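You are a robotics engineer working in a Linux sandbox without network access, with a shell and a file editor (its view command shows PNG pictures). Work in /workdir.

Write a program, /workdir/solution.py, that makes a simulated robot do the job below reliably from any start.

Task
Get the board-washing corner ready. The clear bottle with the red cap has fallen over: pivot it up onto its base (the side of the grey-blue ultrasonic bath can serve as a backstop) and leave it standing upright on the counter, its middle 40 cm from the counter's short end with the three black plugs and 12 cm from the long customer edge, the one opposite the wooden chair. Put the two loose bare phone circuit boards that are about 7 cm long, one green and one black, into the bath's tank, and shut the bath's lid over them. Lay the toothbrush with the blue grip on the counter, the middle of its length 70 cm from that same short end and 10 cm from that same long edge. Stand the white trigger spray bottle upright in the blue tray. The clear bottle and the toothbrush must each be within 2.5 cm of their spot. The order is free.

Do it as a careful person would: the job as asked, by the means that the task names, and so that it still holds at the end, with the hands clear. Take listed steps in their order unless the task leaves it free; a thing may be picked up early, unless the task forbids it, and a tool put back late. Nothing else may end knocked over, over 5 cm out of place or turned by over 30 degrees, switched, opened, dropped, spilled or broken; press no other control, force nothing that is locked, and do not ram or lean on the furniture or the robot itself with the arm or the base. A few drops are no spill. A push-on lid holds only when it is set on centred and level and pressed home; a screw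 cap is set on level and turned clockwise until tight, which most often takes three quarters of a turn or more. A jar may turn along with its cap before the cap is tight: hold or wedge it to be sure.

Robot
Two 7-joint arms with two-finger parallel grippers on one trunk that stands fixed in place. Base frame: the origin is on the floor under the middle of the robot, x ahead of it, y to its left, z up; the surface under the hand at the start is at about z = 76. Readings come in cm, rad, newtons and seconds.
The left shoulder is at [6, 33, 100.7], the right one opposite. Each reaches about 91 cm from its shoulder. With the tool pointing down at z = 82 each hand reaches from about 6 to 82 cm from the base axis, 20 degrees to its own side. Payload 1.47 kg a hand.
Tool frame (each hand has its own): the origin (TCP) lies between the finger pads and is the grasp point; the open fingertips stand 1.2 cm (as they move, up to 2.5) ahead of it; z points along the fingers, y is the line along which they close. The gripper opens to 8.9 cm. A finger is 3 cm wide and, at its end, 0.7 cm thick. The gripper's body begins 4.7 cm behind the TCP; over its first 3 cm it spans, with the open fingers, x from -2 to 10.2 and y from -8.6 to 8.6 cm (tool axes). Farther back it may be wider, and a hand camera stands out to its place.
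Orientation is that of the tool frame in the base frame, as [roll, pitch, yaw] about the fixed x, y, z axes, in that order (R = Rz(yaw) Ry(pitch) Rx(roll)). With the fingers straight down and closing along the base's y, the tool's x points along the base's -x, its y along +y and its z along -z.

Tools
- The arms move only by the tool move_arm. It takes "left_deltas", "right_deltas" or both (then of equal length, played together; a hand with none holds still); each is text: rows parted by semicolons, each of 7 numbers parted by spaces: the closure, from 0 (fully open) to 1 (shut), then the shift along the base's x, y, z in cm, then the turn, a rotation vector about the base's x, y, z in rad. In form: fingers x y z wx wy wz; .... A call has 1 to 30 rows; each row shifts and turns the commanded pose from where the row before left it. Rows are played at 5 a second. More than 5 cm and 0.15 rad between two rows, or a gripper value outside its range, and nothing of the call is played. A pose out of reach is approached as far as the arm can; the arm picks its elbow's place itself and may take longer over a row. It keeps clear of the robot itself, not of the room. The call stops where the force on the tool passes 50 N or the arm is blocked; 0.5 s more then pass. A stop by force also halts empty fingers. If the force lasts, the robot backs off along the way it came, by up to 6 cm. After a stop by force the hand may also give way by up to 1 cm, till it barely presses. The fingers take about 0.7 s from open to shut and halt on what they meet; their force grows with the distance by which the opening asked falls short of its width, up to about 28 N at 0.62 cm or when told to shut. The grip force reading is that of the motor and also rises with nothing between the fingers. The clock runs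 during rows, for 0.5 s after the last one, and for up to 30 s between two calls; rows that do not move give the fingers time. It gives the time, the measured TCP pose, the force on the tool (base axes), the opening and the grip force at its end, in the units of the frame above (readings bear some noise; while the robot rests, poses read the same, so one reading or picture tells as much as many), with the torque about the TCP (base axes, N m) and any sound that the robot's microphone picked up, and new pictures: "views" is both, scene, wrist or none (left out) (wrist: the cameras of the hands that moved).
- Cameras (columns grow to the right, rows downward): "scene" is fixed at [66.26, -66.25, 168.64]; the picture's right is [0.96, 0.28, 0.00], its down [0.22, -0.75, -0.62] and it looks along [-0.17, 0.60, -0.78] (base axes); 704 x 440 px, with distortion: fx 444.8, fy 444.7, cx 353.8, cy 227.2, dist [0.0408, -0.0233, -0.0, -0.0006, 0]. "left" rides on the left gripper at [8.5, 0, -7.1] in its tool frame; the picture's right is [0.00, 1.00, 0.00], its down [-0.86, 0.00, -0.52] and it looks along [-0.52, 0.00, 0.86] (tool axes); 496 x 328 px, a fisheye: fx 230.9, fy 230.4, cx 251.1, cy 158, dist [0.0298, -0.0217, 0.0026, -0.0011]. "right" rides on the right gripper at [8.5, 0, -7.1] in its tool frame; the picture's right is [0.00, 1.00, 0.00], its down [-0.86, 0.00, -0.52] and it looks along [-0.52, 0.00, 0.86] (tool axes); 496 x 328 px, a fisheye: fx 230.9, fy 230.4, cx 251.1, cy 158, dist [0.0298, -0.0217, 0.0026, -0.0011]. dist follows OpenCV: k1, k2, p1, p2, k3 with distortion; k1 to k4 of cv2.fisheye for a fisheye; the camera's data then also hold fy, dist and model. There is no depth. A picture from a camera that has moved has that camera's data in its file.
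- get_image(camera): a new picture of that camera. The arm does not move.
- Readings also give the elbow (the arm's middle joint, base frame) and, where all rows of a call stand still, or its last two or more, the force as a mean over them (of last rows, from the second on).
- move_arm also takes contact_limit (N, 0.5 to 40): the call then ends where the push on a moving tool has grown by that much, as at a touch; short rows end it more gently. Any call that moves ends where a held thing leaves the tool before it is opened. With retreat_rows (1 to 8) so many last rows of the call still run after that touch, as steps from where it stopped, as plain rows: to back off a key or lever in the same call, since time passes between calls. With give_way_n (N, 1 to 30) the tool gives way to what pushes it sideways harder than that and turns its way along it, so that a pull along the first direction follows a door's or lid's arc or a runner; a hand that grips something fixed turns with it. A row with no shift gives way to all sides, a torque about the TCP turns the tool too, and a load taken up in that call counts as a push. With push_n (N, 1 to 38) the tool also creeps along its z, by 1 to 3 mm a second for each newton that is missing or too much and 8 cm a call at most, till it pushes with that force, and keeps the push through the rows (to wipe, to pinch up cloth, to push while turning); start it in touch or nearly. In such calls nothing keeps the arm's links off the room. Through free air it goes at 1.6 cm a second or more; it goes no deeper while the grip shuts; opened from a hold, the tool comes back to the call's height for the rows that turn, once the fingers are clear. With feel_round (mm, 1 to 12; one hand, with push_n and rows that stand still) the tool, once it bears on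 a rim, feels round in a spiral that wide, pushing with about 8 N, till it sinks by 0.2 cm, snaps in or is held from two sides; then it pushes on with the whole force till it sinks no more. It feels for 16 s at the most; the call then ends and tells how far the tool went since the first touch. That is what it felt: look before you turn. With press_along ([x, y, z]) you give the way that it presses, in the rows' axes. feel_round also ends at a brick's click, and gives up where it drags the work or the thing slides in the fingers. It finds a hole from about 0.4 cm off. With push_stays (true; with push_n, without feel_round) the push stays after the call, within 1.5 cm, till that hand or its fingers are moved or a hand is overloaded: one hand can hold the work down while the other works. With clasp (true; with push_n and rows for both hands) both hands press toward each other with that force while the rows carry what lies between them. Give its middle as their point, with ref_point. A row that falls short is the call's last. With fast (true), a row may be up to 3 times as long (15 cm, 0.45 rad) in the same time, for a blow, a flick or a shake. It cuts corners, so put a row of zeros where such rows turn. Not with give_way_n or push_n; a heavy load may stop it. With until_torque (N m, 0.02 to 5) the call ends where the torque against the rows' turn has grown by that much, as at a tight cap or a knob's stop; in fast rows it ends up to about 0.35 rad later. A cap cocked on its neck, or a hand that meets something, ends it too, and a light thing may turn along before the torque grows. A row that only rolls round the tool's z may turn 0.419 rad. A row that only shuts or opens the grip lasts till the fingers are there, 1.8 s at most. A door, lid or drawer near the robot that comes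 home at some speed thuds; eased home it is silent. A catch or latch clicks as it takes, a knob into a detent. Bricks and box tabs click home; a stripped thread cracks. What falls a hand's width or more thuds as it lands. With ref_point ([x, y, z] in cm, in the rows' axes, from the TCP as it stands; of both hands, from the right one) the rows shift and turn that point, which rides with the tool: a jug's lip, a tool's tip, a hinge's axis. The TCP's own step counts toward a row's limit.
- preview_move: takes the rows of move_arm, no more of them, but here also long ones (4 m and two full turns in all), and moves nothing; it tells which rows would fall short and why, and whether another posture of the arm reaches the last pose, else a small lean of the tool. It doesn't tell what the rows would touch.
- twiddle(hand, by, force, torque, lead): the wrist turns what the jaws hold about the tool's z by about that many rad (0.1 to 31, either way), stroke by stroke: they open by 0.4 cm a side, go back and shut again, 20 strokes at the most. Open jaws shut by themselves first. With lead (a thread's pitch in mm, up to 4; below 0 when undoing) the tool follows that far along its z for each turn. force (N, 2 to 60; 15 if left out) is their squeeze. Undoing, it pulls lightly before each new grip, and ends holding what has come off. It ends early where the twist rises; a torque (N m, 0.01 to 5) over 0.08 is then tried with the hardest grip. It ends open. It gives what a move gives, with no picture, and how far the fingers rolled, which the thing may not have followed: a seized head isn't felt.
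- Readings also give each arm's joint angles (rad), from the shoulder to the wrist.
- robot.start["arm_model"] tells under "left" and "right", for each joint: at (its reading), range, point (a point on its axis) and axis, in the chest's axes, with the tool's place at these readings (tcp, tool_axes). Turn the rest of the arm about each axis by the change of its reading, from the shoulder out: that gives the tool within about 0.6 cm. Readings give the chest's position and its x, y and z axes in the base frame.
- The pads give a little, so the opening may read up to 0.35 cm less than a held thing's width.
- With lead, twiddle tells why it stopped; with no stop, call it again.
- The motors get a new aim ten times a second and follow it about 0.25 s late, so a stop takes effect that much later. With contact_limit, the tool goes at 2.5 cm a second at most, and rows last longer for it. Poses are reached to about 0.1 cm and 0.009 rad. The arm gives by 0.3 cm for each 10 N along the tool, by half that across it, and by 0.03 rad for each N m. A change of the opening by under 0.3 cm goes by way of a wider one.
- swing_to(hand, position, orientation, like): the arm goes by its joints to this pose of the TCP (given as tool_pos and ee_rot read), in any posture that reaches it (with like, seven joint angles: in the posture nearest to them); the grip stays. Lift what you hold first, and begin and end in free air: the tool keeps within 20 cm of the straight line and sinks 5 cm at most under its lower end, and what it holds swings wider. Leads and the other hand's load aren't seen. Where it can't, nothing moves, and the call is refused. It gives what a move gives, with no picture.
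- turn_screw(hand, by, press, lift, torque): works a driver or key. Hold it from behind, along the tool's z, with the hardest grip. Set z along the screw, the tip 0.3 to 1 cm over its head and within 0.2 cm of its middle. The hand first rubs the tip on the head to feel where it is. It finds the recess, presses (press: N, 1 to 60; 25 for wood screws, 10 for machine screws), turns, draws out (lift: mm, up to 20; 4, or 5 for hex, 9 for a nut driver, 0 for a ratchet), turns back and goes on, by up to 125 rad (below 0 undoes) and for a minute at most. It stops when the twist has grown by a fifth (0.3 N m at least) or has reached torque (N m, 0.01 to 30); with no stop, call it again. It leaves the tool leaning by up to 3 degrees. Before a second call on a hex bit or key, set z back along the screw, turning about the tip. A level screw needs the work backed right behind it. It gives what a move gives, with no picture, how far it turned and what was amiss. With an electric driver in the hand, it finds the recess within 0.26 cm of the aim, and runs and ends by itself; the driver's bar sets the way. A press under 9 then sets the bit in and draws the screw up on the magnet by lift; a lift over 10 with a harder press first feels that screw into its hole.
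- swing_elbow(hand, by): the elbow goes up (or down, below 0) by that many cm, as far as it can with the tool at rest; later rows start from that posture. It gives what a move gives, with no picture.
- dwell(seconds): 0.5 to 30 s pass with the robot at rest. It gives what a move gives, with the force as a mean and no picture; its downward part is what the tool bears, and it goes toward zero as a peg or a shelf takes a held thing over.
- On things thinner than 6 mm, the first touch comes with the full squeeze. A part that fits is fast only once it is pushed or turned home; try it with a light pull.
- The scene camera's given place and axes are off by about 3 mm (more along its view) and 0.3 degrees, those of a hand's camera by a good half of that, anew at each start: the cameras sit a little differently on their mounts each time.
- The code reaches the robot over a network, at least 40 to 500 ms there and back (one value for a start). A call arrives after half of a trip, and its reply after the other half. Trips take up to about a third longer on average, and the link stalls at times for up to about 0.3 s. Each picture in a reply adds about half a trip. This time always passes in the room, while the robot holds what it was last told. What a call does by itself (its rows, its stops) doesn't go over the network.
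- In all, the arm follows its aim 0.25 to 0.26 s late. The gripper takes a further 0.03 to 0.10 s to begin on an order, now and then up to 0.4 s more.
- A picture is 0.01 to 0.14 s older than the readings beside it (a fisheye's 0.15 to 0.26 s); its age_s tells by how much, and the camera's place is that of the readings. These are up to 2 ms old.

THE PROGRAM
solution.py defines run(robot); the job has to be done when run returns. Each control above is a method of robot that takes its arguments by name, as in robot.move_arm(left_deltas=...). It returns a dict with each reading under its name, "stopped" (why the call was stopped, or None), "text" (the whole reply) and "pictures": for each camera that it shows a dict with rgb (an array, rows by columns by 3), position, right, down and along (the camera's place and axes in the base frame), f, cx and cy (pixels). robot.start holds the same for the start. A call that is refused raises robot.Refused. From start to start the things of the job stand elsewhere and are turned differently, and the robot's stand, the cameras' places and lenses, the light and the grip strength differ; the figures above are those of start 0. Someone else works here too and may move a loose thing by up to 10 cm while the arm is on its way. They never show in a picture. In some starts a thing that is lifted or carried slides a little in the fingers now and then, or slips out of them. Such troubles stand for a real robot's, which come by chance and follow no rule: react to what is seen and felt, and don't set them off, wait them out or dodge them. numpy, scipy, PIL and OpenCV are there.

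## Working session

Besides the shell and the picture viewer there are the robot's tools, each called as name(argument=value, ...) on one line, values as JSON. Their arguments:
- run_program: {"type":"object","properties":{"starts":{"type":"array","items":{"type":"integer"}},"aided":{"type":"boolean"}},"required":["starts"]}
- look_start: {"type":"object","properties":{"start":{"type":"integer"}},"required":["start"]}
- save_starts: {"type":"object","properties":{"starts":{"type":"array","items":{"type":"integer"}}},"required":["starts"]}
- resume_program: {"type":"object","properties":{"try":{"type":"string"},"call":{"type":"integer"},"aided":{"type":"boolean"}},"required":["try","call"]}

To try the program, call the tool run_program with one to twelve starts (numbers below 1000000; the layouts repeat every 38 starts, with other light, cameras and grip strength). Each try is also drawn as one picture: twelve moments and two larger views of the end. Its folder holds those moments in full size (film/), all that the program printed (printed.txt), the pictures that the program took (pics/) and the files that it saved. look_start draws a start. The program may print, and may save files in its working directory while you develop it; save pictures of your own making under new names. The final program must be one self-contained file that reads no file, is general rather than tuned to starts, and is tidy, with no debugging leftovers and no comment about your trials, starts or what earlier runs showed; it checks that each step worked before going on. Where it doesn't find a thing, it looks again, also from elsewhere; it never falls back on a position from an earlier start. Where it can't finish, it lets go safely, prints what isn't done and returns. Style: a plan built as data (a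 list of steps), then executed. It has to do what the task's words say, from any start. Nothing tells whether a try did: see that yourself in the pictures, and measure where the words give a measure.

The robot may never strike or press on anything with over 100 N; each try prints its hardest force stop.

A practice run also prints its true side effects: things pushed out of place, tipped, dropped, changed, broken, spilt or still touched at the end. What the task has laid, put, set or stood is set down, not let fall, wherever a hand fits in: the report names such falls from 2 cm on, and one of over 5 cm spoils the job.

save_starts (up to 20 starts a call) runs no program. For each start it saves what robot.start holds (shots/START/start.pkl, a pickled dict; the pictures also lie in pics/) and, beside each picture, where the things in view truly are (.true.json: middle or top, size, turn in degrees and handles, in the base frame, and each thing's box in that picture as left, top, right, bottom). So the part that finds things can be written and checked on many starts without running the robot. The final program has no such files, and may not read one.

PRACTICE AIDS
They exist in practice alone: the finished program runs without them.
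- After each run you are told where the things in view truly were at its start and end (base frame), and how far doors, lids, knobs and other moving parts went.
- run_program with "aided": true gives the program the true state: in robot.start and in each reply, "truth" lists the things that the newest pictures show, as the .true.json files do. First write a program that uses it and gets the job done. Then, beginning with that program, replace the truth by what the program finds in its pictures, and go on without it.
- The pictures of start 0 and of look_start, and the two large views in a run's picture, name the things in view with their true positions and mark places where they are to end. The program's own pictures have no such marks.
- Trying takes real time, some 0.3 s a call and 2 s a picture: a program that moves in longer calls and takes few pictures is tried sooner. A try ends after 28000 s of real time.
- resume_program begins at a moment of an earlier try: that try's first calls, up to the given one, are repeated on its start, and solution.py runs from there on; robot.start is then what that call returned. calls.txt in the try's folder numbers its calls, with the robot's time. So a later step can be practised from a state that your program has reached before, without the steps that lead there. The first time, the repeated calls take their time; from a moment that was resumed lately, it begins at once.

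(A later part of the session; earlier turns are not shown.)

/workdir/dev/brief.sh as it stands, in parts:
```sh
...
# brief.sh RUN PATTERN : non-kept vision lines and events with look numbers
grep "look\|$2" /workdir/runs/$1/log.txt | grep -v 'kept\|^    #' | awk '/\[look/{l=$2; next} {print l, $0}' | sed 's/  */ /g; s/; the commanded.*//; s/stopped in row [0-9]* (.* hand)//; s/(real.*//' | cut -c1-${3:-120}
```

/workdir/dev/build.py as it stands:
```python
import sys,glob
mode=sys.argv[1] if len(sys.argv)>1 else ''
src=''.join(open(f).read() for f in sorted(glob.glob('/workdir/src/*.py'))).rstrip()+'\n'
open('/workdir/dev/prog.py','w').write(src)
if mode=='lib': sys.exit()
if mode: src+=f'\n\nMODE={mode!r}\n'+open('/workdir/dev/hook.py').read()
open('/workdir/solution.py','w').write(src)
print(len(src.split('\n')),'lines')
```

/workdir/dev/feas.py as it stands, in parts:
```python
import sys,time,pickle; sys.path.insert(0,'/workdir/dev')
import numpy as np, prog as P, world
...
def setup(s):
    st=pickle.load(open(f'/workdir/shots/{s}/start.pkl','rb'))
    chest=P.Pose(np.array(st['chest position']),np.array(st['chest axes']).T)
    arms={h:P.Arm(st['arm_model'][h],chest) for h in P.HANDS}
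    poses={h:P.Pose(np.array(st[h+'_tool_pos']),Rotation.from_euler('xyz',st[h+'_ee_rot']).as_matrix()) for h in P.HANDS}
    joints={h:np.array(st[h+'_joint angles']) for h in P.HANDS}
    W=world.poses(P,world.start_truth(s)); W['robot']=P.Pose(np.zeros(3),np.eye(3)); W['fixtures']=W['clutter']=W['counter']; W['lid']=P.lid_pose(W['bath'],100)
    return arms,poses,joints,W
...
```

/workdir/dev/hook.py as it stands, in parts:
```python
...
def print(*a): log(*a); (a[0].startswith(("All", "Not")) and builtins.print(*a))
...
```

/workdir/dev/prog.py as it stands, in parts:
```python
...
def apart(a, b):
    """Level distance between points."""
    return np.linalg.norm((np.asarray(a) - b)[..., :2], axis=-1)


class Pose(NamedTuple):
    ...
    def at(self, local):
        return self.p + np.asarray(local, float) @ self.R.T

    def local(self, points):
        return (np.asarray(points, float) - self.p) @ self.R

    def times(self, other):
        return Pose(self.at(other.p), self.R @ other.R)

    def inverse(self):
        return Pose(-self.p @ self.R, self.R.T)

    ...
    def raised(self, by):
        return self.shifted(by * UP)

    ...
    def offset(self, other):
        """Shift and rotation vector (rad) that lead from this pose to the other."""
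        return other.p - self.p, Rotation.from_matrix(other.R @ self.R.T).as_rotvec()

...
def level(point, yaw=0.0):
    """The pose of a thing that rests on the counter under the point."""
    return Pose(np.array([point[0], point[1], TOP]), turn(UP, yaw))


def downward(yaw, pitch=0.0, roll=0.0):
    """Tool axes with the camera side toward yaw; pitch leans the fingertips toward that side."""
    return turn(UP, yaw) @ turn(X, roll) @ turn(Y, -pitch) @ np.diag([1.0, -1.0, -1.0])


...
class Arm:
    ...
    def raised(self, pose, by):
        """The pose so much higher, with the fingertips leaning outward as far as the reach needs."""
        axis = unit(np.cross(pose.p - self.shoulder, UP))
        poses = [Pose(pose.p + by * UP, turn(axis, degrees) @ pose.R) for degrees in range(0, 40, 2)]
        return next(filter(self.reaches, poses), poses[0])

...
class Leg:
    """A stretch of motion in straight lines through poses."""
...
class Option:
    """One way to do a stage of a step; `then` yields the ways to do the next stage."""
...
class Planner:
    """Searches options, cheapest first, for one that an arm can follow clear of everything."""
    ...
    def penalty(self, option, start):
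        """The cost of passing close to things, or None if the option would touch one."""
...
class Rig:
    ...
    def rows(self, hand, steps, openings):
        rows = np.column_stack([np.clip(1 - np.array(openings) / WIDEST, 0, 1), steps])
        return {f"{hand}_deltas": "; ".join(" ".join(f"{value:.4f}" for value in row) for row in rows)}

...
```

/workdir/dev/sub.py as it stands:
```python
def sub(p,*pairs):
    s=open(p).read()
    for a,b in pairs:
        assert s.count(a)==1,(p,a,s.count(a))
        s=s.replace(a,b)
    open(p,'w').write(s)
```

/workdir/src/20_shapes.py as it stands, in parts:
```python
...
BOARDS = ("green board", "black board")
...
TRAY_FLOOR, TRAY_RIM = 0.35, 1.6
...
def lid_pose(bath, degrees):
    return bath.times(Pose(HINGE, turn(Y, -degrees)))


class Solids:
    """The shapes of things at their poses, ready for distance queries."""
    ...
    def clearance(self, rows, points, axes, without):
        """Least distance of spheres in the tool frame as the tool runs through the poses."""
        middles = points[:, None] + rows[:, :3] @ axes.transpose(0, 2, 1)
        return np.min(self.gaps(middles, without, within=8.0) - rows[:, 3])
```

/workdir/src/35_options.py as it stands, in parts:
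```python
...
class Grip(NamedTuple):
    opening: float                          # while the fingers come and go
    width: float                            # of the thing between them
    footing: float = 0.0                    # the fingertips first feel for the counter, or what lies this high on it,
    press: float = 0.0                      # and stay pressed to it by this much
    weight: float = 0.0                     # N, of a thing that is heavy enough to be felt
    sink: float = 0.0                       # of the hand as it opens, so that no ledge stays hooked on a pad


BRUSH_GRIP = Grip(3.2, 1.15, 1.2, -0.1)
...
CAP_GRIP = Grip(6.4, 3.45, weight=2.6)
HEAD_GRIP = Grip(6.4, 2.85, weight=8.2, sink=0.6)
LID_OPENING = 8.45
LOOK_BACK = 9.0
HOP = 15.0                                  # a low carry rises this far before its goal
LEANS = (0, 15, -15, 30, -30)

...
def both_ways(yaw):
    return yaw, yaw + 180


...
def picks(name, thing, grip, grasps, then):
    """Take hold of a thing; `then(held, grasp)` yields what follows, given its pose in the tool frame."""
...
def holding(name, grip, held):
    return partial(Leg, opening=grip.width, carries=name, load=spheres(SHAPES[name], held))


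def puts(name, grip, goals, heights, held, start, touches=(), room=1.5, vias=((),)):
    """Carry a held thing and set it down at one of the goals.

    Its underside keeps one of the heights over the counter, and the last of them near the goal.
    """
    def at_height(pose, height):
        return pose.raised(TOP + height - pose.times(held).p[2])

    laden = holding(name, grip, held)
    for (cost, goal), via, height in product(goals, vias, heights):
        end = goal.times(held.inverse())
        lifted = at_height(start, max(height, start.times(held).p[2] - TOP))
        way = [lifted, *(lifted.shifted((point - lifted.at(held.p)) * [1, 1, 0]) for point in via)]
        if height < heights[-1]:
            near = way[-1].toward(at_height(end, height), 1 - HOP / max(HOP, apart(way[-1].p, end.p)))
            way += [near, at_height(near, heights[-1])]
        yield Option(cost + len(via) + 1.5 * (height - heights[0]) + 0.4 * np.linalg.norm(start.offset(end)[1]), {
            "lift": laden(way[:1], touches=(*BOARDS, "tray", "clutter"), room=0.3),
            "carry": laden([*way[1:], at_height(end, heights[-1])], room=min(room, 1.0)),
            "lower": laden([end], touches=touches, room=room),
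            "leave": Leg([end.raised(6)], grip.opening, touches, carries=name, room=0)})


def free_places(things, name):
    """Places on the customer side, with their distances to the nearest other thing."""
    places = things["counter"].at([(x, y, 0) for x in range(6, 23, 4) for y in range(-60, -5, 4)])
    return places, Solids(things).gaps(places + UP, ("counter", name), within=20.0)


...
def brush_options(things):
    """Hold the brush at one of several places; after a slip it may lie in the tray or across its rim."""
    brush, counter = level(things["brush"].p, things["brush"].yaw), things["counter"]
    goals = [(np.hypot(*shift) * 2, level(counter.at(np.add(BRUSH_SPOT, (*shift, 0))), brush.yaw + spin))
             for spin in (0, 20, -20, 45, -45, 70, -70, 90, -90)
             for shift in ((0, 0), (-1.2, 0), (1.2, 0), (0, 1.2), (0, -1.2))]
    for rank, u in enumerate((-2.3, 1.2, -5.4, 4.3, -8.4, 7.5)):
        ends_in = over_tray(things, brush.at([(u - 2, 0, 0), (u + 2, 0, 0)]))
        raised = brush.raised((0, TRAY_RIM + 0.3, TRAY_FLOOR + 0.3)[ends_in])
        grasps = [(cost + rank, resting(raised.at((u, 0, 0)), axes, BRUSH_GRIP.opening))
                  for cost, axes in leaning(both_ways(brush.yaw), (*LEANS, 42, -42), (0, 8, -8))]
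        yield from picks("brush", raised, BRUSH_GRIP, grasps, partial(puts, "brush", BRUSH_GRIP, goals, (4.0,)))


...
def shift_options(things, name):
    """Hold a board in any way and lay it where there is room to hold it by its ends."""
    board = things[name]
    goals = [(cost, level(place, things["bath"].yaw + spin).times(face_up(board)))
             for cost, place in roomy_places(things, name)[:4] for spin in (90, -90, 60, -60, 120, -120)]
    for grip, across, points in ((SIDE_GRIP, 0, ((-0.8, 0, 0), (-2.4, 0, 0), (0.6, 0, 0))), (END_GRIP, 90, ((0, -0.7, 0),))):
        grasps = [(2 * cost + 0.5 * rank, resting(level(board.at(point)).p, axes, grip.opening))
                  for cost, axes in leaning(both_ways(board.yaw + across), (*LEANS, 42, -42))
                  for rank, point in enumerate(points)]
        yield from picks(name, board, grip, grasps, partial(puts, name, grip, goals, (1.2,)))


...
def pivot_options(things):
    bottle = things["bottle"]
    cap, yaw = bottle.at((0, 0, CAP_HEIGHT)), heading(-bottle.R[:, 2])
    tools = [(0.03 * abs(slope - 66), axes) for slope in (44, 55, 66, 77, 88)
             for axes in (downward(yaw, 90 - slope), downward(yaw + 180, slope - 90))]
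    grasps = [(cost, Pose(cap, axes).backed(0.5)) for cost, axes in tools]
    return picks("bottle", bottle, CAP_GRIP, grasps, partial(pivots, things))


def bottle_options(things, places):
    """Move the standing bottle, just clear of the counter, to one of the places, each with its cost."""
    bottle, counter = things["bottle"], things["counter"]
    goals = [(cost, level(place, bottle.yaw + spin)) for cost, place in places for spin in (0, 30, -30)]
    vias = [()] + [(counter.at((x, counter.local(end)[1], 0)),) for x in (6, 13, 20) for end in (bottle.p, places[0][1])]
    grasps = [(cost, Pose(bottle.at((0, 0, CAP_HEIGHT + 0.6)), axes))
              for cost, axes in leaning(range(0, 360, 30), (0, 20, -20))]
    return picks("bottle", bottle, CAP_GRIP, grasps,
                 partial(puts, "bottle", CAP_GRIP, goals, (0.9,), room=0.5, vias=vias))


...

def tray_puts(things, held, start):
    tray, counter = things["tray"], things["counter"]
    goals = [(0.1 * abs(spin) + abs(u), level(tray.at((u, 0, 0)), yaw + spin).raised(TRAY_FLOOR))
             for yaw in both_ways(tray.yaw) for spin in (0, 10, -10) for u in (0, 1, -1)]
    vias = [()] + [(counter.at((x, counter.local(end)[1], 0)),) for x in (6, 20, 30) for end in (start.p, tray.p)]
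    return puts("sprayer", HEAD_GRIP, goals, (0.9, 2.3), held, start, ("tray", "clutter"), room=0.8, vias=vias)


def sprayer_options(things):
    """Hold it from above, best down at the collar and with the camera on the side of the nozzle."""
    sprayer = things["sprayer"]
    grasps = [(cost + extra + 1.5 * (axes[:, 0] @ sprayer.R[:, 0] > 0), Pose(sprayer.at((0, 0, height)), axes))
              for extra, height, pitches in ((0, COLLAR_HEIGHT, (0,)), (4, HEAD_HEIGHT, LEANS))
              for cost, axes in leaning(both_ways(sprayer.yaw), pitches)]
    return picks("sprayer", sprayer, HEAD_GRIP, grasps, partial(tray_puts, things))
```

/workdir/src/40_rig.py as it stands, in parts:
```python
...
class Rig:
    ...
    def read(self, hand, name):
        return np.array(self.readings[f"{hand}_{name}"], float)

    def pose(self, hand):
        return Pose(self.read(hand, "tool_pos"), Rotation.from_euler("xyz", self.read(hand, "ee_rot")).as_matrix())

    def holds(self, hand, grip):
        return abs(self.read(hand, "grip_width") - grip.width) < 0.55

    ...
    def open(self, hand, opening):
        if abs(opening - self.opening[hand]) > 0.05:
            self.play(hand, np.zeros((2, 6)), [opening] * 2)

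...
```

```bash
cd /workdir; for s in 175 179 180; do echo "=== $s"; grep -A24 INJECT runs/031_start$s/log.txt | grep -v "track\|look" | sed 's/q \[[^]]*\]//' | cut -c1-170; done
```

```text
=== 175
  INJECT sprayer at 44.4 of 51.8 (lift 1.0)
    #33 mo r t96 [40.24, -70.52, 99.81] F [0.3, 0.3, -8.1]  w 3.29 lim   
    #34 mo r t98 [40.29, -70.52, 99.86] F [0.04, 0.22, -7.79]  w 3.29 lim   
    #35 mo r t112 [49.55, -37.37, 100.52] F [-0.7, 0.2, -7.3]  w 3.29 lim 5.739999999999999  
    #36 mo r t114 [49.55, -37.39, 100.52] F [0.0, -0.11, -7.78]  w 3.29 lim   
    #37 mo r t115 [49.75, -37.45, 101.39] F [-0.6, 0.1, -8.0]  w 3.29 lim 5.739999999999999  
    #38 mo r t116 [49.74, -37.45, 101.39] F [-0.32, -0.05, -7.99]  w 3.29 lim   
    #39 mo r t120 [51.85, -30.24, 101.46] F [1.0, 1.2, -1.1]  w 3.76 lim 5.739999999999999 TOUCH 
    #40 mo r t122 [51.84, -30.23, 101.45] F [-0.11, 0.1, 0.15]  w 1.65 lim   
    #41 mo r t124 [51.84, -30.23, 101.45] F [-0.25, 0.01, 0.07]  w 1.65 lim   
    #42 mo r t125 [51.84, -30.23, 101.45] F [-0.15, -0.08, 0.01]  w 6.35 lim   
    #43 mo r t127 [51.66, -30.31, 106.4] F [0.1, -0.1, 0.1]  w 6.35 lim   
stand the spray bottle in the tray: the sprayer slipped from the fingers
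== stand the spray bottle in the tray (real 197 s)
    #44 mo r t128 [51.65, -30.31, 106.38] F [0.03, 0.05, -0.01]  w 8.87 lim   
    #45 mo r t132 [48.93, -23.1, 114.12] F [0.6, 0.8, -0.7]  w 8.87 lim   
    #46 mo r t133 [48.93, -23.1, 114.12] F [-0.36, 0.02, 0.01]  w 8.87 lim   
      detect tray None 0.2s
      detect sprayer None 1.1s
      detect green board None 0.5s
=== 179
  INJECT sprayer at 43.8 of 51.5 (lift 0.8)
    #39 mo r t110 [54.49, -61.0, 99.69] F [-0.3, 0.2, -8.4]  w 3.28 lim   
    #40 mo r t112 [54.51, -60.97, 100.01] F [-0.01, -0.02, -7.98]  w 3.28 lim   
    #41 mo r t126 [60.23, -26.88, 100.09] F [-0.1, 0.0, -8.7]  w 3.28 lim 5.739999999999999  
    #42 mo r t128 [60.23, -26.89, 100.11] F [-0.11, -0.01, -8.01]  w 3.28 lim   
    #43 mo r t129 [59.75, -27.03, 101.39] F [0.6, 0.3, -8.4]  w 3.28 lim 5.739999999999999  
    #44 mo r t130 [59.76, -27.04, 101.42] F [-0.01, 0.02, -8.16]  w 3.28 lim   
    #45 mo r t134 [60.76, -21.32, 101.52] F [-0.2, 0.5, 0.1]  w 3.77 lim 5.739999999999999 TOUCH 
    #46 mo r t135 [60.77, -21.43, 101.51] F [-0.09, -0.34, 0.06]  w 1.66 lim   
    #47 mo r t137 [60.77, -21.43, 101.51] F [-0.07, -0.08, -0.07]  w 1.66 lim   
    #48 mo r t139 [60.77, -21.44, 101.51] F [0.01, 0.2, 0.08]  w 6.42 lim   
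    #49 mo r t140 [60.67, -21.52, 106.5] F [-0.8, -0.1, 0.2]  w 6.42 lim   
stand the spray bottle in the tray: the sprayer slipped from the fingers
== stand the spray bottle in the tray (real 224 s)
    #50 mo r t142 [60.67, -21.53, 106.49] F [0.05, 0.0, 0.36]  w 8.87 lim   
    #51 mo r t145 [49.01, -12.46, 114.12] F [0.1, 0.0, 0.0]  w 8.87 lim   
    #52 mo r t146 [49.01, -12.45, 114.12] F [-0.05, -0.15, -0.2]  w 8.87 lim   
      detect sprayer None 1.2s
    #53 mo r t150 [43.73, -20.12, 114.06] F [-0.4, -0.3, 0.2]  w 8.87 lim   
=== 180
  INJECT sprayer at 18.1 of 26.8 (lift 0.9)
    #38 mo r t124 [56.49, -46.9, 100.09] F [-0.5, 0.8, -7.4]  w 3.33 lim   
    #39 mo r t126 [56.52, -46.92, 100.11] F [0.12, 0.08, -8.02]  w 3.33 lim   
    #40 mo r t131 [55.91, -37.34, 100.04] F [0.0, -0.1, -7.7]  w 3.27 lim 5.739999999999999  
    #41 mo r t133 [55.91, -37.36, 100.04] F [-0.07, -0.13, -7.82]  w 3.27 lim   
    #42 mo r t135 [55.77, -37.37, 101.49] F [0.1, 0.2, -8.2]  w 3.27 lim 5.739999999999999  
    #43 mo r t136 [55.77, -37.38, 101.49] F [-0.05, -0.06, -8.03]  w 3.27 lim   
    #44 mo r t140 [55.44, -31.7, 101.44] F [-0.4, -0.4, 0.0]  w 3.77 lim 5.739999999999999 TOUCH 
    #45 mo r t142 [55.38, -31.71, 101.51] F [-0.06, 0.21, -0.05]  w 1.63 lim   
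    #46 mo r t144 [55.38, -31.71, 101.51] F [0.17, 0.34, 0.16]  w 1.63 lim   
    #47 mo r t146 [55.39, -31.63, 101.49] F [0.29, 0.1, 0.02]  w 6.39 lim   
    #48 mo r t148 [55.34, -31.73, 106.52] F [0.4, 0.4, 0.8]  w 6.39 lim   
stand the spray bottle in the tray: the sprayer slipped from the fingers
== stand the spray bottle in the tray (real 220 s)
    #49 mo r t150 [55.34, -31.7, 106.48] F [0.09, 0.01, -0.08]  w 8.85 lim   
    #50 mo r t154 [49.7, -22.37, 113.93] F [0.4, -0.1, -0.5]  w 8.85 lim   
    #51 mo r t156 [49.7, -22.38, 113.93] F [-0.05, -0.18, -0.14]  w 8.85 lim   
      detect sprayer None 1.5s
```

```bash
cd /workdir; for s in 172 173 176 177 183; do echo "=== $s"; grep -A24 INJECT runs/031_start$s/log.txt | grep -v "track\|look" | sed 's/q \[[^]]*\]//' | cut -c1-170 | head -22; done
```

```text
=== 172
  INJECT sprayer at 41.8 of 49.7 (lift 0.9)
    #37 mo r t117 [52.56, -49.77, 100.05] F [1.0, -0.1, -8.8]  w 3.29 lim   
    #38 mo r t118 [52.56, -49.77, 100.09] F [-0.02, -0.24, -7.92]  w 3.29 lim   
    #39 mo r t132 [58.55, -17.85, 99.87] F [-0.1, 1.0, -8.4]  w 3.29 lim 5.739999999999999  
    #40 mo r t134 [58.54, -17.88, 99.86] F [-0.1, 0.15, -7.73]  w 3.29 lim   
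    #41 mo r t135 [58.51, -17.95, 101.59] F [0.4, -0.1, -7.9]  w 3.29 lim 5.739999999999999  
    #42 mo r t137 [58.52, -17.96, 101.61] F [0.17, -0.01, -7.76]  w 3.29 lim   
    #43 mo r t140 [59.64, -12.37, 101.71] F [1.7, -0.9, -0.4]  w 3.75 lim 5.739999999999999 TOUCH 
    #44 mo r t142 [59.64, -12.46, 101.63] F [0.75, -1.19, -0.06]  w 2.4 lim   
    #45 mo r t144 [59.64, -12.46, 101.61] F [0.6, -1.01, 0.04]  w 2.4 lim   
    #46 mo r t146 [58.48, -17.86, 103.5] F [-0.4, -0.8, -8.1]  w 2.4 lim   
    #47 mo r t149 [58.6, -18.02, 101.16] F [0.1, -0.3, -5.2]  w 2.4 lim 3.5 TOUCH 
    #48 mo r t150 [58.56, -18.04, 101.17] F [0.0, 0.5, -4.2]  w 2.4 lim 1.5 TOUCH 
    #49 mo r t153 [58.55, -18.06, 100.54] F [0.21, -0.21, -0.02]  w 6.43 lim   
    #50 mo r t155 [58.52, -17.97, 102.12] F [0.7, -1.1, -0.2]  w 6.43 lim 3  
    #51 mo r t156 [58.55, -18.11, 106.22] F [0.2, 0.1, -0.1]  w 6.43 lim   
stand the spray bottle in the tray: the sprayer has slid down in the fingers or met something
== stand the spray bottle in the tray (real 237 s)
    #52 mo r t158 [58.55, -18.12, 106.21] F [-0.39, -0.05, 0.05]  w 8.88 lim   
    #53 mo r t161 [56.18, -3.31, 114.16] F [0.7, -0.3, 0.5]  w 8.88 lim   
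    #54 mo r t162 [56.18, -3.33, 114.14] F [-0.05, -0.2, 0.16]  w 8.88 lim   
=== 173
  INJECT sprayer at 16.8 of 27.6 (lift 1.0)
    #39 mo r t120 [51.34, -40.57, 100.02] F [0.0, -0.1, -7.1]  w 3.41 lim   
    #40 mo r t122 [51.34, -40.58, 100.04] F [0.08, -0.02, -7.94]  w 3.43 lim   
    #41 mo r t124 [51.35, -40.58, 100.17] F [-0.06, 0.13, -2.63]  w 6.34 lim   
    #42 mo r t126 [51.26, -40.36, 105.06] F [0.6, 0.1, 0.3]  w 6.34 lim   
stand the spray bottle in the tray: the sprayer slipped from the fingers
== stand the spray bottle in the tray (real 209 s)
    #43 mo r t127 [51.25, -40.41, 105.09] F [-0.02, -0.12, -0.18]  w 8.88 lim   
    #44 mo r t130 [49.05, -17.92, 113.86] F [-0.4, 0.1, 0.7]  w 8.88 lim   
    #45 mo r t132 [49.06, -17.94, 113.85] F [-0.04, 0.14, 0.05]  w 8.88 lim   
      detect sprayer m0.16 sh1.00 d0.82 [ 46.48 -42.72  76.  ] 114 err [ 0.08 -0.42  0.  ] -2 1.1s
    #46 mo r t136 [51.37, -40.85, 113.99] F [-0.3, -0.5, -0.3]  w 8.88 lim   
    #47 mo r t137 [51.36, -40.81, 113.99] F [-0.05, -0.1, 0.06]  w 8.88 lim   
=== 176
  INJECT sprayer at 48.0 of 63.2 (lift 0.9)
    #37 mo r t110 [45.24, -72.2, 99.91] F [-0.2, -0.3, -7.7]  w 3.28 lim   
    #38 mo r t111 [45.23, -72.13, 100.01] F [0.33, 0.31, -7.98]  w 3.28 lim   
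    #39 mo r t130 [54.08, -26.99, 99.96] F [0.3, 0.1, -7.6]  w 3.28 lim 5.739999999999999  
    #40 mo r t132 [54.06, -26.98, 99.93] F [-0.07, -0.15, -7.88]  w 3.28 lim   
    #41 mo r t133 [54.16, -26.99, 100.02] F [0.7, 0.0, 0.2]  w 3.76 lim 5.739999999999999 TOUCH 
    #42 mo r t134 [54.1, -26.99, 100.03] F [0.8, 0.13, 1.75]  w 3.29 lim   
    #43 mo r t136 [54.09, -26.98, 100.03] F [0.8, -0.28, 2.72]  w 3.29 lim   
    #44 mo r t137 [54.12, -26.98, 100.03] F [1.0, 0.5, 4.2]  w 3.29 lim 3.5  
    #45 mo r t138 [54.22, -26.95, 100.0] F [0.9, -0.2, 0.7]  w 3.29 lim 3.5 TOUCH 
    #46 mo r t139 [54.14, -26.92, 100.0] F [0.4, -0.5, 0.7]  w 3.29 lim 1.5 TOUCH 
    #47 mo r t142 [54.13, -27.0, 99.37] F [0.1, 0.0, -0.12]  w 6.37 lim   
    #48 mo r t144 [54.14, -26.76, 101.06] F [0.2, -0.4, 1.0]  w 6.37 lim 3  
    #49 mo r t145 [54.09, -26.91, 104.98] F [-0.4, -0.1, -0.2]  w 6.37 lim   
stand the spray bottle in the tray: the sprayer has slid down in the fingers or met something
== stand the spray bottle in the tray (real 232 s)
    #50 mo r t146 [54.1, -26.9, 104.98] F [0.35, 0.18, 0.04]  w 8.83 lim   
    #51 mo r t150 [52.04, -12.42, 114.02] F [0.4, -0.8, -0.4]  w 8.83 lim   
    #52 mo r t151 [52.03, -12.44, 114.02] F [0.01, 0.11, -0.03]  w 8.83 lim   
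      detect sprayer m0.18 sh0.80 d0.71 [ 54.48 -26.96  76.  ] 100 err [ 0.05 -0.    0.  ] 1 1.2s
=== 177
  INJECT sprayer at 47.5 of 61.9 (lift 1.0)
    #54 mo r t135 [47.0, -64.46, 100.04] F [-0.8, -0.4, -8.1]  w 3.29 lim   
    #55 mo r t136 [46.99, -64.47, 100.02] F [0.0, -0.05, -7.84]  w 3.29 lim   
    #56 mo r t155 [58.25, -21.62, 100.16] F [0.3, -0.2, -8.4]  w 3.29 lim 5.739999999999999  
    #57 mo r t156 [58.25, -21.63, 100.14] F [0.23, -0.18, -8.09]  w 3.29 lim   
    #58 mo r t157 [58.32, -21.4, 101.53] F [-1.1, -0.4, -7.9]  w 3.29 lim 5.739999999999999  
    #59 mo r t158 [58.33, -21.43, 101.52] F [0.26, 0.04, -8.18]  w 3.29 lim   
    #60 mo r t159 [58.41, -21.38, 101.56] F [0.0, 0.4, -0.8]  w 3.78 lim 5.739999999999999 TOUCH 
    #61 mo r t161 [58.34, -21.44, 101.53] F [-0.66, -0.54, 0.34]  w 2.4 lim   
    #62 mo r t163 [58.34, -21.44, 101.53] F [-0.88, -1.0, 0.3]  w 2.4 lim   
    #63 mo r t164 [58.32, -21.47, 101.53] F [-0.8, -0.7, -0.2]  w 2.4 lim 3.5 TOUCH 
    #64 mo r t165 [58.33, -21.48, 101.53] F [-0.5, 0.3, -0.5]  w 2.4 lim 1.5 TOUCH 
    #65 mo r t168 [58.29, -21.42, 100.89] F [0.12, -0.1, 0.25]  w 6.34 lim   
    #66 mo r t169 [58.35, -21.4, 102.54] F [0.6, 0.4, -0.9]  w 6.34 lim 3  
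    #67 mo r t170 [58.27, -21.51, 106.51] F [-0.3, -0.2, 0.6]  w 6.34 lim   
stand the spray bottle in the tray: the sprayer has slid down in the fingers or met something
== stand the spray bottle in the tray (real 249 s)
    #68 mo r t172 [58.28, -21.51, 106.51] F [0.07, -0.04, 0.15]  w 8.89 lim   
    #69 mo r t175 [48.86, -6.78, 113.9] F [0.4, 0.1, -0.3]  w 8.89 lim   
    #70 mo r t176 [48.87, -6.78, 113.93] F [-0.09, 0.09, -0.12]  w 8.89 lim   
      detect sprayer m0.10 sh0.80 d2.08 [ 58.04 -22.04  76.  ] -86 err [-0.19 -0.29  0.  ] -0 1.3s
=== 183
  INJECT sprayer at 36.1 of 41.8 (lift 0.9)
    #38 mo r t113 [43.12, -44.9, 99.7] F [0.4, -0.5, -7.7]  w 3.29 lim   
    #39 mo r t114 [43.14, -44.92, 99.97] F [-0.03, 0.02, -7.71]  w 3.29 lim   
    #40 mo r t116 [46.24, -44.92, 100.18] F [0.4, -0.5, -7.3]  w 3.29 lim 5.739999999999999  
    #41 mo r t118 [46.21, -44.92, 100.17] F [-0.04, 0.01, -7.97]  w 3.29 lim   
    #42 mo r t127 [55.5, -25.75, 99.96] F [-0.4, 0.0, -8.4]  w 3.29 lim 5.739999999999999  
    #43 mo r t128 [55.49, -25.76, 99.96] F [-0.05, 0.14, -7.89]  w 3.29 lim   
    #44 mo r t129 [55.61, -25.62, 101.56] F [-0.4, 0.1, -8.0]  w 3.29 lim 5.739999999999999  
    #45 mo r t131 [55.61, -25.63, 101.57] F [-0.02, -0.14, -7.88]  w 3.29 lim   
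    #46 mo r t134 [58.98, -18.85, 101.49] F [-1.0, 0.2, -0.3]  w 3.76 lim 5.739999999999999 TOUCH 
    #47 mo r t136 [58.98, -18.85, 101.47] F [0.37, -0.25, -0.06]  w 3.25 lim   
    #48 mo r t138 [58.98, -18.85, 101.46] F [0.41, -0.03, -0.13]  w 3.25 lim   
    #49 mo r t141 [54.59, -27.35, 102.21] F [-0.4, 0.3, -7.8]  w 3.25 lim   
    #50 mo r t143 [54.7, -27.5, 99.88] F [0.6, 0.5, -7.1]  w 3.25 lim 3.5  
    #51 mo r t144 [54.66, -27.42, 99.88] F [0.2, -1.2, -5.4]  w 3.25 lim 3.5 TOUCH 
    #52 mo r t145 [54.66, -27.42, 99.88] F [-0.3, -0.3, -5.2]  w 3.25 lim 1.5 TOUCH 
    #53 mo r t147 [54.7, -27.41, 99.31] F [-0.08, 0.06, 0.05]  w 6.33 lim   
    #54 mo r t149 [54.65, -27.49, 100.94] F [-0.2, -0.1, 0.2]  w 6.33 lim 3  
    #55 mo r t150 [54.67, -27.38, 104.81] F [0.3, 0.0, 0.5]  w 6.33 lim   
stand the spray bottle in the tray: the sprayer has slid down in the fingers or met something
== stand the spray bottle in the tray (real 231 s)
    #56 mo r t152 [54.67, -27.39, 104.8] F [-0.06, -0.26, 0.06]  w 8.85 lim   
```

```bash
cd /workdir; ls runs | sed 's/_start.*//' | uniq -c | tr '\n' ';'; echo; grep -l "" runs/*/printed.txt | wc -l; grep -H "slid\|slipped\|left the tool" runs/01[1-7]*/printed.txt | sed 's/runs\///; s/printed.txt//; s/; the commanded.*//' | cut -c1-170; echo; grep -H "slid\|slipped\|left the tool" runs/01[1-7]*/log.txt | grep -v "inject\|#" | sed 's/runs\///; s/log.txt//; s/; the commanded.*//' | cut -c1-150 | grep -v "^015\|^016"
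```

```text
      1 003;      1 004;      1 005;      1 006;      1 007;      1 008;      1 009;      3 010;     12 011;      1 012;      2 013;      1 014;     12 015;      6 016;     12 017;      1 018;      4 019;      1 020;      1 021;      1 022;      1 023;      1 024;      8 025;      1 026;      1 027;      1 028;      1 029;      1 030;      8 031;
84
011_start50/:put the green board into the tank if it lies free: the left arm stopped in row 14 (left hand): the held thing left the tool
011_start58/:put the black board into the tank if it lies free: the left arm stopped in row 17 (left hand): the held thing left the tool
013_start0/:lay the toothbrush on its spot: the right arm stopped in row 2 (right hand): the held thing left the tool
015_start102/:put the green board into the tank if it lies free: the left arm injected: the held thing left the tool
015_start102/:stand the bottle clear of the boards: the bottle has slid down in the fingers or met something
015_start102/:put the black board into the tank: the left arm injected: the held thing left the tool
015_start102/:lay the toothbrush on its spot: the right arm stopped in row 3 (right hand): the held thing left the tool
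015_start102/:lay the toothbrush on its spot: the right arm stopped in row 3 (right hand): the held thing left the tool
015_start102/:stand the spray bottle in the tray: the sprayer slipped from the fingers
015_start105/:stand the bottle clear of the boards: the bottle has slid down in the fingers or met something
015_start105/:put the green board into the tank: the left arm injected: the held thing left the tool
015_start105/:put the green board into the tank: the left arm stopped in row 26 (left hand): the held thing left the tool
015_start105/:put the black board into the tank: the left arm injected: the held thing left the tool
015_start105/:put the black board into the tank: the left arm injected: the held thing left the tool
015_start105/:lay the toothbrush on its spot: the right arm injected: the held thing left the tool
015_start105/:stand the spray bottle in the tray: the sprayer has slid down in the fingers or met something
015_start108/:put the green board into the tank if it lies free: the right arm injected: the held thing left the tool
015_start108/:put the black board into the tank if it lies free: the right arm injected: the held thing left the tool
015_start108/:stand the bottle clear of the boards: the bottle has slid down in the fingers or met something
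015_start108/:put the green board into the tank: the right arm injected: the held thing left the tool
015_start108/:lay the toothbrush on its spot: the right arm injected: the held thing left the tool
015_start108/:stand the spray bottle in the tray: the sprayer has slid down in the fingers or met something
015_start111/:put the black board into the tank if it lies free: the left arm injected: the held thing left the tool
015_start111/:stand the bottle clear of the boards: the bottle has slid down in the fingers or met something
015_start111/:put the green board into the tank: the left arm injected: the held thing left the tool
015_start111/:put the green board into the tank: the left arm injected: the held thing left the tool
015_start111/:lay the toothbrush on its spot: the right arm injected: the held thing left the tool
015_start111/:stand the spray bottle in the tray: the sprayer has slid down in the fingers or met something
015_start77/:put the green board into the tank if it lies free: the left arm stopped in row 12 (left hand): the held thing left the tool
015_start77/:put the black board into the tank if it lies free: the left arm injected: the held thing left the tool
015_start77/:stand the bottle on its spot: the bottle has slid down in the fingers or met something
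015_start77/:lay the toothbrush on its spot: the right arm injected: the held thing left the tool
015_start77/:stand the spray bottle in the tray: the sprayer has slid down in the fingers or met something
015_start79/:put the green board into the tank if it lies free: the left arm injected: the held thing left the tool
015_start79/:stand the bottle clear of the boards: the bottle has slid down in the fingers or met something
015_start79/:put the black board into the tank: the left arm injected: the held thing left the tool
015_start79/:lay the toothbrush on its spot: the right arm injected: the held thing left the tool
015_start79/:stand the spray bottle in the tray: the sprayer slipped from the fingers
015_start81/:put the black board into the tank if it lies free: the left arm injected: the held thing left the tool
015_start81/:stand the bottle clear of the boards: the bottle has slid down in the fingers or met something
015_start81/:put the green board into the tank: the left arm stopped in row 19 (left hand): the held thing left the tool
015_start81/:put the black board into the tank: the left arm injected: the held thing left the tool
015_start81/:lay the toothbrush on its spot: the right arm injected: the held thing left the tool
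015_start81/:stand the spray bottle in the tray: the sprayer has slid down in the fingers or met something
015_start84/:put the green board into the tank if it lies free: the left arm injected: the held thing left the tool
015_start84/:put the black board into the tank if it lies free: the left arm injected: the held thing left the tool
015_start84/:stand the bottle on its spot: the bottle has slid down in the fingers or met something
015_start84/:lay the toothbrush on its spot: the right arm injected: the held thing left the tool
015_start84/:stand the spray bottle in the tray: the sprayer has slid down in the fingers or met something
015_start87/:put the black board into the tank if it lies free: the left arm injected: the held thing left the tool
015_start87/:stand the bottle clear of the boards: the bottle has slid down in the fingers or met something
015_start87/:put the green board into the tank: the left arm injected: the held thing left the tool
015_start87/:put the green board into the tank: the left arm stopped in row 12 (left hand): the held thing left the tool
015_start87/:lay the toothbrush on its spot: the right arm injected: the held thing left the tool
015_start87/:stand the spray bottle in the tray: the sprayer has slid down in the fingers or met something
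015_start90/:put the green board into the tank if it lies free: the left arm injected: the held thing left the tool
015_start90/:stand the bottle clear of the boards: the bottle has slid down in the fingers or met something
015_start90/:lay the toothbrush on its spot: the right arm injected: the held thing left the tool
015_start90/:stand the spray bottle in the tray: the sprayer has slid down in the fingers or met something
015_start94/:put the green board into the tank if it lies free: the left arm stopped in row 17 (left hand): the held thing left the tool
015_start94/:put the black board into the tank: the left arm injected: the held thing left the tool
015_start94/:put the black board into the tank: the left arm injected: the held thing left the tool
015_start94/:lay the toothbrush on its spot: the right arm injected: the held thing left the tool
015_start94/:stand the spray bottle in the tray: the sprayer has slid down in the fingers or met something
015_start94/:stand the bottle on its spot: the bottle has slid down in the fingers or met something
015_start98/:put the green board into the tank if it lies free: the left arm injected: the held thing left the tool
015_start98/:stand the bottle clear of the boards: the bottle has slid down in the fingers or met something
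015_start98/:put the green board into the tank: the left arm injected: the held thing left the tool
015_start98/:put the black board into the tank: the left arm injected: the held thing left the tool
015_start98/:put the black board into the tank: the left arm injected: the held thing left the tool
015_start98/:lay the toothbrush on its spot: the right arm injected: the held thing left the tool
015_start98/:stand the spray bottle in the tray: the sprayer has slid down in the fingers or met something
017_start171/:put the green board into the tank if it lies free: the left arm stopped in row 5 (left hand): the held thing left the tool
017_start171/:stand the spray bottle in the tray: the sprayer has slid down in the fingers or met something
017_start172/:put the green board into the tank: the left arm stopped in row 15 (left hand): the held thing left the tool

011_start50/:put the green board into the tank if it lies free: the left arm stopped in row 14 (left hand): the held thing left the tool
011_start58/:put the black board into the tank if it lies free: the left arm stopped in row 17 (left hand): the held thing left the tool
013_start0/:lay the toothbrush on its spot: the right arm stopped in row 2 (right hand): the held thing left the tool
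```

```bash
cd /workdir; cat > /tmp/e2.py <<'EOF'
import sys; sys.path.insert(0,'/workdir/dev')
from sub import sub
s=open('src/35_options.py').read()
old_puts=s[s.index('def puts('):s.index('def free_places(')]
old_tray=s[s.index('def tray_puts('):s.index('def sprayer_options(')]
sub('src/35_options.py',
 (old_puts,'''def puts(name, grip, ways, held, start, touches=(), room=1.5):
    """Carry a held thing through the poses of one of the ways, each with its cost, and set it down at the last."""
    laden = holding(name, grip, held)
    for cost, way in ways:
        lifted = start.raised(max(0, way[0].p[2] - start.times(held).p[2]))
        *carry, end = (pose.times(held.inverse()) for pose in way)
        turning = sum(np.linalg.norm(a.offset(b)[1]) for a, b in zip([start, *carry], carry))
        yield Option(cost + 0.4 * turning, {
            "lift": laden([lifted], touches=(*BOARDS, "tray", "clutter"), room=0.3),
            "carry": laden(carry, room=min(room, 1.0)),
            "lower": laden([end], touches=touches, room=room),
            "leave": Leg([end.raised(6)], grip.opening, touches, carries=name, room=0)})


def straight(goals, height):
    """The direct ways to the goals, at that height over the counter."""
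    return [(cost, [goal.raised(height), goal]) for cost, goal in goals]


def detours(counter, thing, goal):
    """Ways to begin a low carry, each with its cost: straight on, or by a lane along the counter."""
    corners = [counter.at((x, counter.local(end)[1], 0)) for x in (6, 13, 20) for end in (thing.p, goal)]
    return [(0, []), *((1, [level(corner, thing.yaw).raised(SKIM)]) for corner in corners)]


'''),
 (old_tray,'''def tray_puts(things, held, start):
    """Carry the sprayer low to an end of the tray, and lift it over the rim with its broad side ahead.

    That way it could only tip on the rim toward a finger. It is turned lengthwise over the tray.
    """
    tray, sprayer, height = things["tray"], start.times(held), TRAY_RIM + 0.7
    gate = tray.at((np.copysign(14.5, tray.local(sprayer.p)[0]), 0, 0))
    ways = []
    for yaw, (spin, u) in product(both_ways(tray.yaw), ((0, 0), (10, 0), (-10, 0), (0, 1), (0, -1))):
        cost, goal = 0.1 * abs(spin) + abs(u), level(tray.at((u, 0, 0)), yaw + spin)
        last = [goal.raised(height), goal.raised(TRAY_FLOOR)]
        ways.append((cost + 0.6 * apart(sprayer.p, goal.p), last))
        for (extra, lead), across in product(detours(things["counter"], sprayer, gate), (90, -90, 0)):
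            outside, inside = level(gate, yaw + across), level(goal.p, yaw + across)
            ways.append((cost + extra + (3 if across else 9),
                         [*lead, outside.raised(SKIM), outside.raised(height), inside.raised(height), *last]))
    return puts("sprayer", HEAD_GRIP, ways, held, start, ("tray", "clutter"), room=0.8)


'''),
 ('HOP = 15.0                                  # a low carry rises this far before its goal\n',
  'SKIM = 0.9                                  # bottles are carried this high over the counter\n'),
 ('partial(puts, "brush", BRUSH_GRIP, goals, (4.0,))','partial(puts, "brush", BRUSH_GRIP, straight(goals, 4.0))'),
 ('partial(puts, name, grip, goals, (1.2,))','partial(puts, name, grip, straight(goals, 1.2))'),
 ('''    vias = [()] + [(counter.at((x, counter.local(end)[1], 0)),) for x in (6, 13, 20) for end in (bottle.p, places[0][1])]
''','''    ways = [(cost + extra, [*lead, *way])
            for cost, way in straight(goals, SKIM) for extra, lead in detours(counter, bottle, way[-1].p)]
'''),
 ('''    return picks("bottle", bottle, CAP_GRIP, grasps,
                 partial(puts, "bottle", CAP_GRIP, goals, (0.9,), room=0.5, vias=vias))
''','''    return picks("bottle", bottle, CAP_GRIP, grasps, partial(puts, "bottle", CAP_GRIP, ways, room=0.5))
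'''),
 ('''    width: float                            # of the thing between them
''','''    width: float                            # of the thing between them
'''),
 ('''    sink: float = 0.0 ''','''    slack: float = 0.55                     # by which the width may differ
    sink: float = 0.0 '''),
 ("HEAD_GRIP = Grip(6.4, 2.85, weight=8.2, sink=0.6)","HEAD_GRIP = Grip(6.4, 2.85, weight=8.2, slack=0.8, sink=0.6)"))
sub('src/40_rig.py',('- grip.width) < 0.55','- grip.width) < grip.slack'))
EOF
python3 /tmp/e2.py && python3 dev/build.py slip-sprayer-late-only; cat dev/feas.py
```

```text
1964 lines
import sys,time,pickle; sys.path.insert(0,'/workdir/dev')
import numpy as np, prog as P, world
from scipy.spatial.transform import Rotation
def setup(s):
    st=pickle.load(open(f'/workdir/shots/{s}/start.pkl','rb'))
    chest=P.Pose(np.array(st['chest position']),np.array(st['chest axes']).T)
    arms={h:P.Arm(st['arm_model'][h],chest) for h in P.HANDS}
    poses={h:P.Pose(np.array(st[h+'_tool_pos']),Rotation.from_euler('xyz',st[h+'_ee_rot']).as_matrix()) for h in P.HANDS}
    joints={h:np.array(st[h+'_joint angles']) for h in P.HANDS}
    W=world.poses(P,world.start_truth(s)); W['robot']=P.Pose(np.zeros(3),np.eye(3)); W['fixtures']=W['clutter']=W['counter']; W['lid']=P.lid_pose(W['bath'],100)
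    return arms,poses,joints,W
def tag(r,t0):
    if r is None: return '--(%.0f)'%(time.time()-t0)
    g=r.legs.get('reach',r.legs['look']).poses[-1]
    return '%s%02d c%.1f(%.0f)'%(r.hand[0].upper(),np.degrees(np.arccos(-g.R[2,2].clip(-1,1))),r.comfort.max(),time.time()-t0)
def seq(arms,poses,joints,W):
    out=[]
    def plan(label,opts):
        t0=time.time(); pl=P.Planner(arms,poses,joints,P.Solids(W)); r=pl.fresh(opts); out.append(label+':'+tag(r,t0)+('!' if r and pl.cramped else '')); return r
    def moved(n,r,leg='lower'):
        W[n]=r.legs[leg].poses[-1].times(r.legs['reach'].poses[-1].inverse().times(W[n]))
    left=[b for b in P.BOARDS if b in W]
    for b in list(left):
        r=plan(b[0],P.tank_options(W,b))
        if r: moved(b,r); left.remove(b)
    r=plan('pv',P.pivot_options(W))
    if r:
        moved('bottle',r,'pivot'); W['bottle']=P.level(W['bottle'].p)
        if left:
            r=plan('as',P.aside_options(W,left))
            if r: moved('bottle',r)
    for b in left*2:
        if W[b].p[2]>78: continue
        r=plan(b[0],P.tank_options(W,b))
        if not r:
            r=plan('sh',P.shift_options(W,b))
            if r: moved(b,r); r=plan(b[0],P.tank_options(W,b))
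        if r: moved(b,r)
    if any(W[b].p[2]<78 for b in left): out.append('BOARDFAIL')
    r=plan('sp',P.spot_options(W))
    if r: moved('bottle',r)
    r=plan('lid',P.lid_options(W)); W['lid']=P.lid_pose(W['bath'],0)
    if 'brush' in W:
        r=plan('br',P.brush_options(W))
        if r: moved('brush',r)
    if 'sprayer' in W and 'tray' in W: r=plan('spr',P.sprayer_options(W)); out.append('n%d%s'%(len(r.legs['carry'].poses),'!' if r.legs['reach'].poses[-1].R[2,2]>-.99 else '') if r else '')
    return ' '.join(out)
def one(s):
    a=setup(s); W=a[3]
    return f"{s} {W['counter'].p[:2]} "+seq(*a)
if __name__=='__main__':
    from multiprocessing import Pool
    for l in Pool(2).imap(one,[int(x) for x in sys.argv[1:]] or range(38)):
        if len(sys.argv)>1 or 'FAIL' in l or '!' in l or any(k+':--' in l for k in ('br','pv','as','sh','sp','lid','spr')): print(l,flush=True)
```

```bash
cd /workdir; sed -i "s/out.append('n%d%s'%(len(r.legs\['carry'\].poses),'!' if r.legs\['reach'\].poses\[-1\].R\[2,2\]>-.99 else '') if r else '')/out.append('n%d%s%s'%(len(r.legs['carry'].poses),'!HEAD' if r.legs['reach'].poses[-1].p[2]>100.5 else '','' if len(r.legs['carry'].poses)>1 and not r.legs['carry'].poses[-1].near(r.legs['carry'].poses[-2],9,30) else '!LONG') if r else '')/" dev/feas.py; time OMP_NUM_THREADS=1 python3 dev/feas.py $(seq 0 37) | awk '{print $1,$(NF-4),$(NF-3),$(NF-2),$(NF-1),$NF}' | column -c 200;  OMP_NUM_THREADS=1 python3 dev/feas.py
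```

```text
2 [35. 47.] g:L00 c0.4(0) b:L00 c0.4(0) pv:L13 c0.4(0) sp:L00 c1.0(0) lid:L29 c0.0(0) br:R00 c0.5(0) spr:R00 c0.8(0) n1!LONG
3 [25. 57.] g:L00 c0.3(0) b:--(0) pv:R23 c0.3(0) as:L00 c0.6(0) b:L00 c0.3(1)! sp:L00 c0.5(0) lid:L29 c0.1(0) br:R00 c0.1(0) spr:R00 c0.7(0) n4
8 [30. 52.] g:L00 c0.3(1)! b:L00 c0.4(0) pv:R23 c0.7(0) sp:L00 c0.7(0) lid:L29 c0.2(0) br:R00 c0.4(0) spr:R00 c0.8(0) n4!LONG
11 [30. 62.] g:--(0) b:L00 c0.3(1)! pv:L13 c0.2(3)! as:L00 c0.3(0) g:--(0) sh:L14 c0.1(0) g:L00 c0.6(0) sp:L00 c0.5(0) lid:L29 c0.2(0) br:R00 c0.4(0) spr:R00 c0.9(0) n4
14 [35. 52.] g:--(0) b:L00 c0.7(0) pv:L13 c0.2(0) as:L00 c0.8(0) g:--(0) sh:L42 c0.3(0)! g:L00 c0.4(0) sp:L00 c0.9(0) lid:L21 c0.4(0) br:R00 c0.5(0)
34 [35. 52.] g:L07 c0.1(0) b:L00 c0.3(0) pv:L13 c0.2(0) sp:L00 c0.9(0) lid:L21 c0.4(0) br:R00 c0.5(0) spr:R00 c0.2(0) n1!LONG
35 [40. 47.] g:--(0) b:L00 c0.3(0) pv:L13 c0.2(0) as:L00 c1.0(0) g:--(0) sh:L29 c0.8(0) g:L00 c0.5(0) sp:L00 c1.0(0) lid:L29 c0.3(0) br:R08 c0.4(1) spr:R00 c1.0(1) n1!LONG
36 [40. 57.] g:L00 c0.6(0) b:L00 c0.3(0) pv:L13 c0.1(0) sp:L00 c1.0(0) lid:L29 c0.0(0) br:R29 c0.4(0) spr:R00 c1.0(0) n4!LONGbash: column: command not found

real	0m28.630s
user	0m50.753s
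sys	0m0.254s
```

```bash
cd /workdir; cat > dev/gate.py <<'EOF'
import sys; sys.path.insert(0,'/workdir/dev')
import numpy as np, prog as P, feas
np.set_printoptions(precision=1,suppress=True)
for s in map(int,sys.argv[1:]):
    arms,poses,joints,W=feas.setup(s); C=W['counter']
    W['bottle']=P.level(C.at(P.BOTTLE_SPOT)); W['lid']=P.lid_pose(W['bath'],0); W['brush']=P.level(C.at(P.BRUSH_SPOT),W['brush'].yaw)
    sp,tr=W['sprayer'],W['tray']
    print(s,'sprayer',C.local(sp.p)[:2],round(sp.yaw-C.yaw),'tray',C.local(tr.p)[:2],round(tr.yaw-C.yaw))
    grasp=P.Pose(sp.at((0,0,23.2)),P.downward(sp.yaw+180)); held=grasp.inverse().times(sp); S=P.Solids(W)
    pl=P.Planner(arms,poses,joints,S); rows=[]
    for o in P.tray_puts(W,held,grasp):
        pen=pl.penalty(o,grasp)
        rows.append((o.cost+(99 if pen is None else pen),o.cost,len(o.legs['carry'].poses),[round(l.clearance(st,S),1) for l,st in zip(o.legs.values(),[grasp]+[l.poses[-1] for l in o.legs.values()])]))
    for r in sorted(rows)[:3]+sorted(rows,key=lambda r:r[1])[:3]: print('   %.1f %.1f n%d'%r[:3],list(map(float,r[3])))
EOF
OMP_NUM_THREADS=1 python3 dev/gate.py 2 8 34 35 36
```

```text
2 sprayer [ 11.3 -89.9] -132 tray [ 21.1 -60.3] 108
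   19.7 19.1 n1 [3.6, 0.7, 3.6, 3.6]
   20.2 19.6 n1 [3.6, 0.7, 3.6, 3.6]
   20.3 19.7 n1 [3.6, 0.7, 3.6, 3.6]
   102.8 3.8 n4 [3.6, -1.6, 3.6, 3.6]
   102.8 3.8 n4 [3.6, -1.6, 3.6, 3.6]
   103.7 4.7 n4 [3.6, -1.6, 3.6, 3.6]
8 sprayer [ 15.7 -92. ] -173 tray [ 21.7 -72.9] -81
   10.2 9.6 n4 [3.6, 0.7, 3.6, 3.6]
   10.2 9.6 n4 [3.6, 0.7, 3.6, 3.6]
   11.2 10.6 n4 [3.6, 0.7, 3.6, 3.6]
   102.6 3.6 n4 [3.6, -0.4, 3.6, 3.6]
   102.6 3.6 n4 [3.6, -0.4, 3.6, 3.6]
   103.6 4.6 n4 [3.6, -0.4, 3.6, 3.6]
34 sprayer [  21.  -103.5] -13 tray [ 21.3 -65.6] 107
   23.8 23.2 n1 [3.6, 0.7, 3.6, 3.6]
   24.2 23.6 n1 [3.6, 0.7, 3.6, 3.6]
   24.2 23.6 n1 [3.6, 0.7, 3.6, 3.6]
   102.8 3.8 n4 [3.6, -1.6, 3.6, 3.6]
   102.8 3.8 n4 [3.6, -1.6, 3.6, 3.6]
   103.7 4.7 n4 [3.6, -1.6, 3.6, 3.6]
35 sprayer [ 20.3 -79.3] 114 tray [  6.1 -51.2] 174
   4.4 3.8 n4 [3.6, 0.7, 3.6, 3.6]
   4.4 3.8 n4 [3.6, 0.7, 3.6, 3.6]
   5.3 4.7 n4 [3.6, 0.7, 3.6, 3.6]
   4.4 3.8 n4 [3.6, 0.7, 3.6, 3.6]
   4.4 3.8 n4 [3.6, 0.7, 3.6, 3.6]
   5.3 4.7 n4 [3.6, 0.7, 3.6, 3.6]
36 sprayer [ 18.3 -97.1] 139 tray [ 21.2 -67.1] 102
   9.9 9.3 n4 [3.6, 0.7, 3.6, 3.6]
   10.6 10.0 n4 [3.6, 0.7, 3.6, 3.6]
   10.9 10.3 n4 [3.6, 0.7, 3.6, 3.6]
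   103.0 4.0 n4 [3.6, -0.6, 3.6, 3.6]
   103.0 4.0 n4 [3.6, -0.6, 3.6, 3.6]
   103.5 4.5 n4 [3.6, -0.6, 3.6, 3.6]
```

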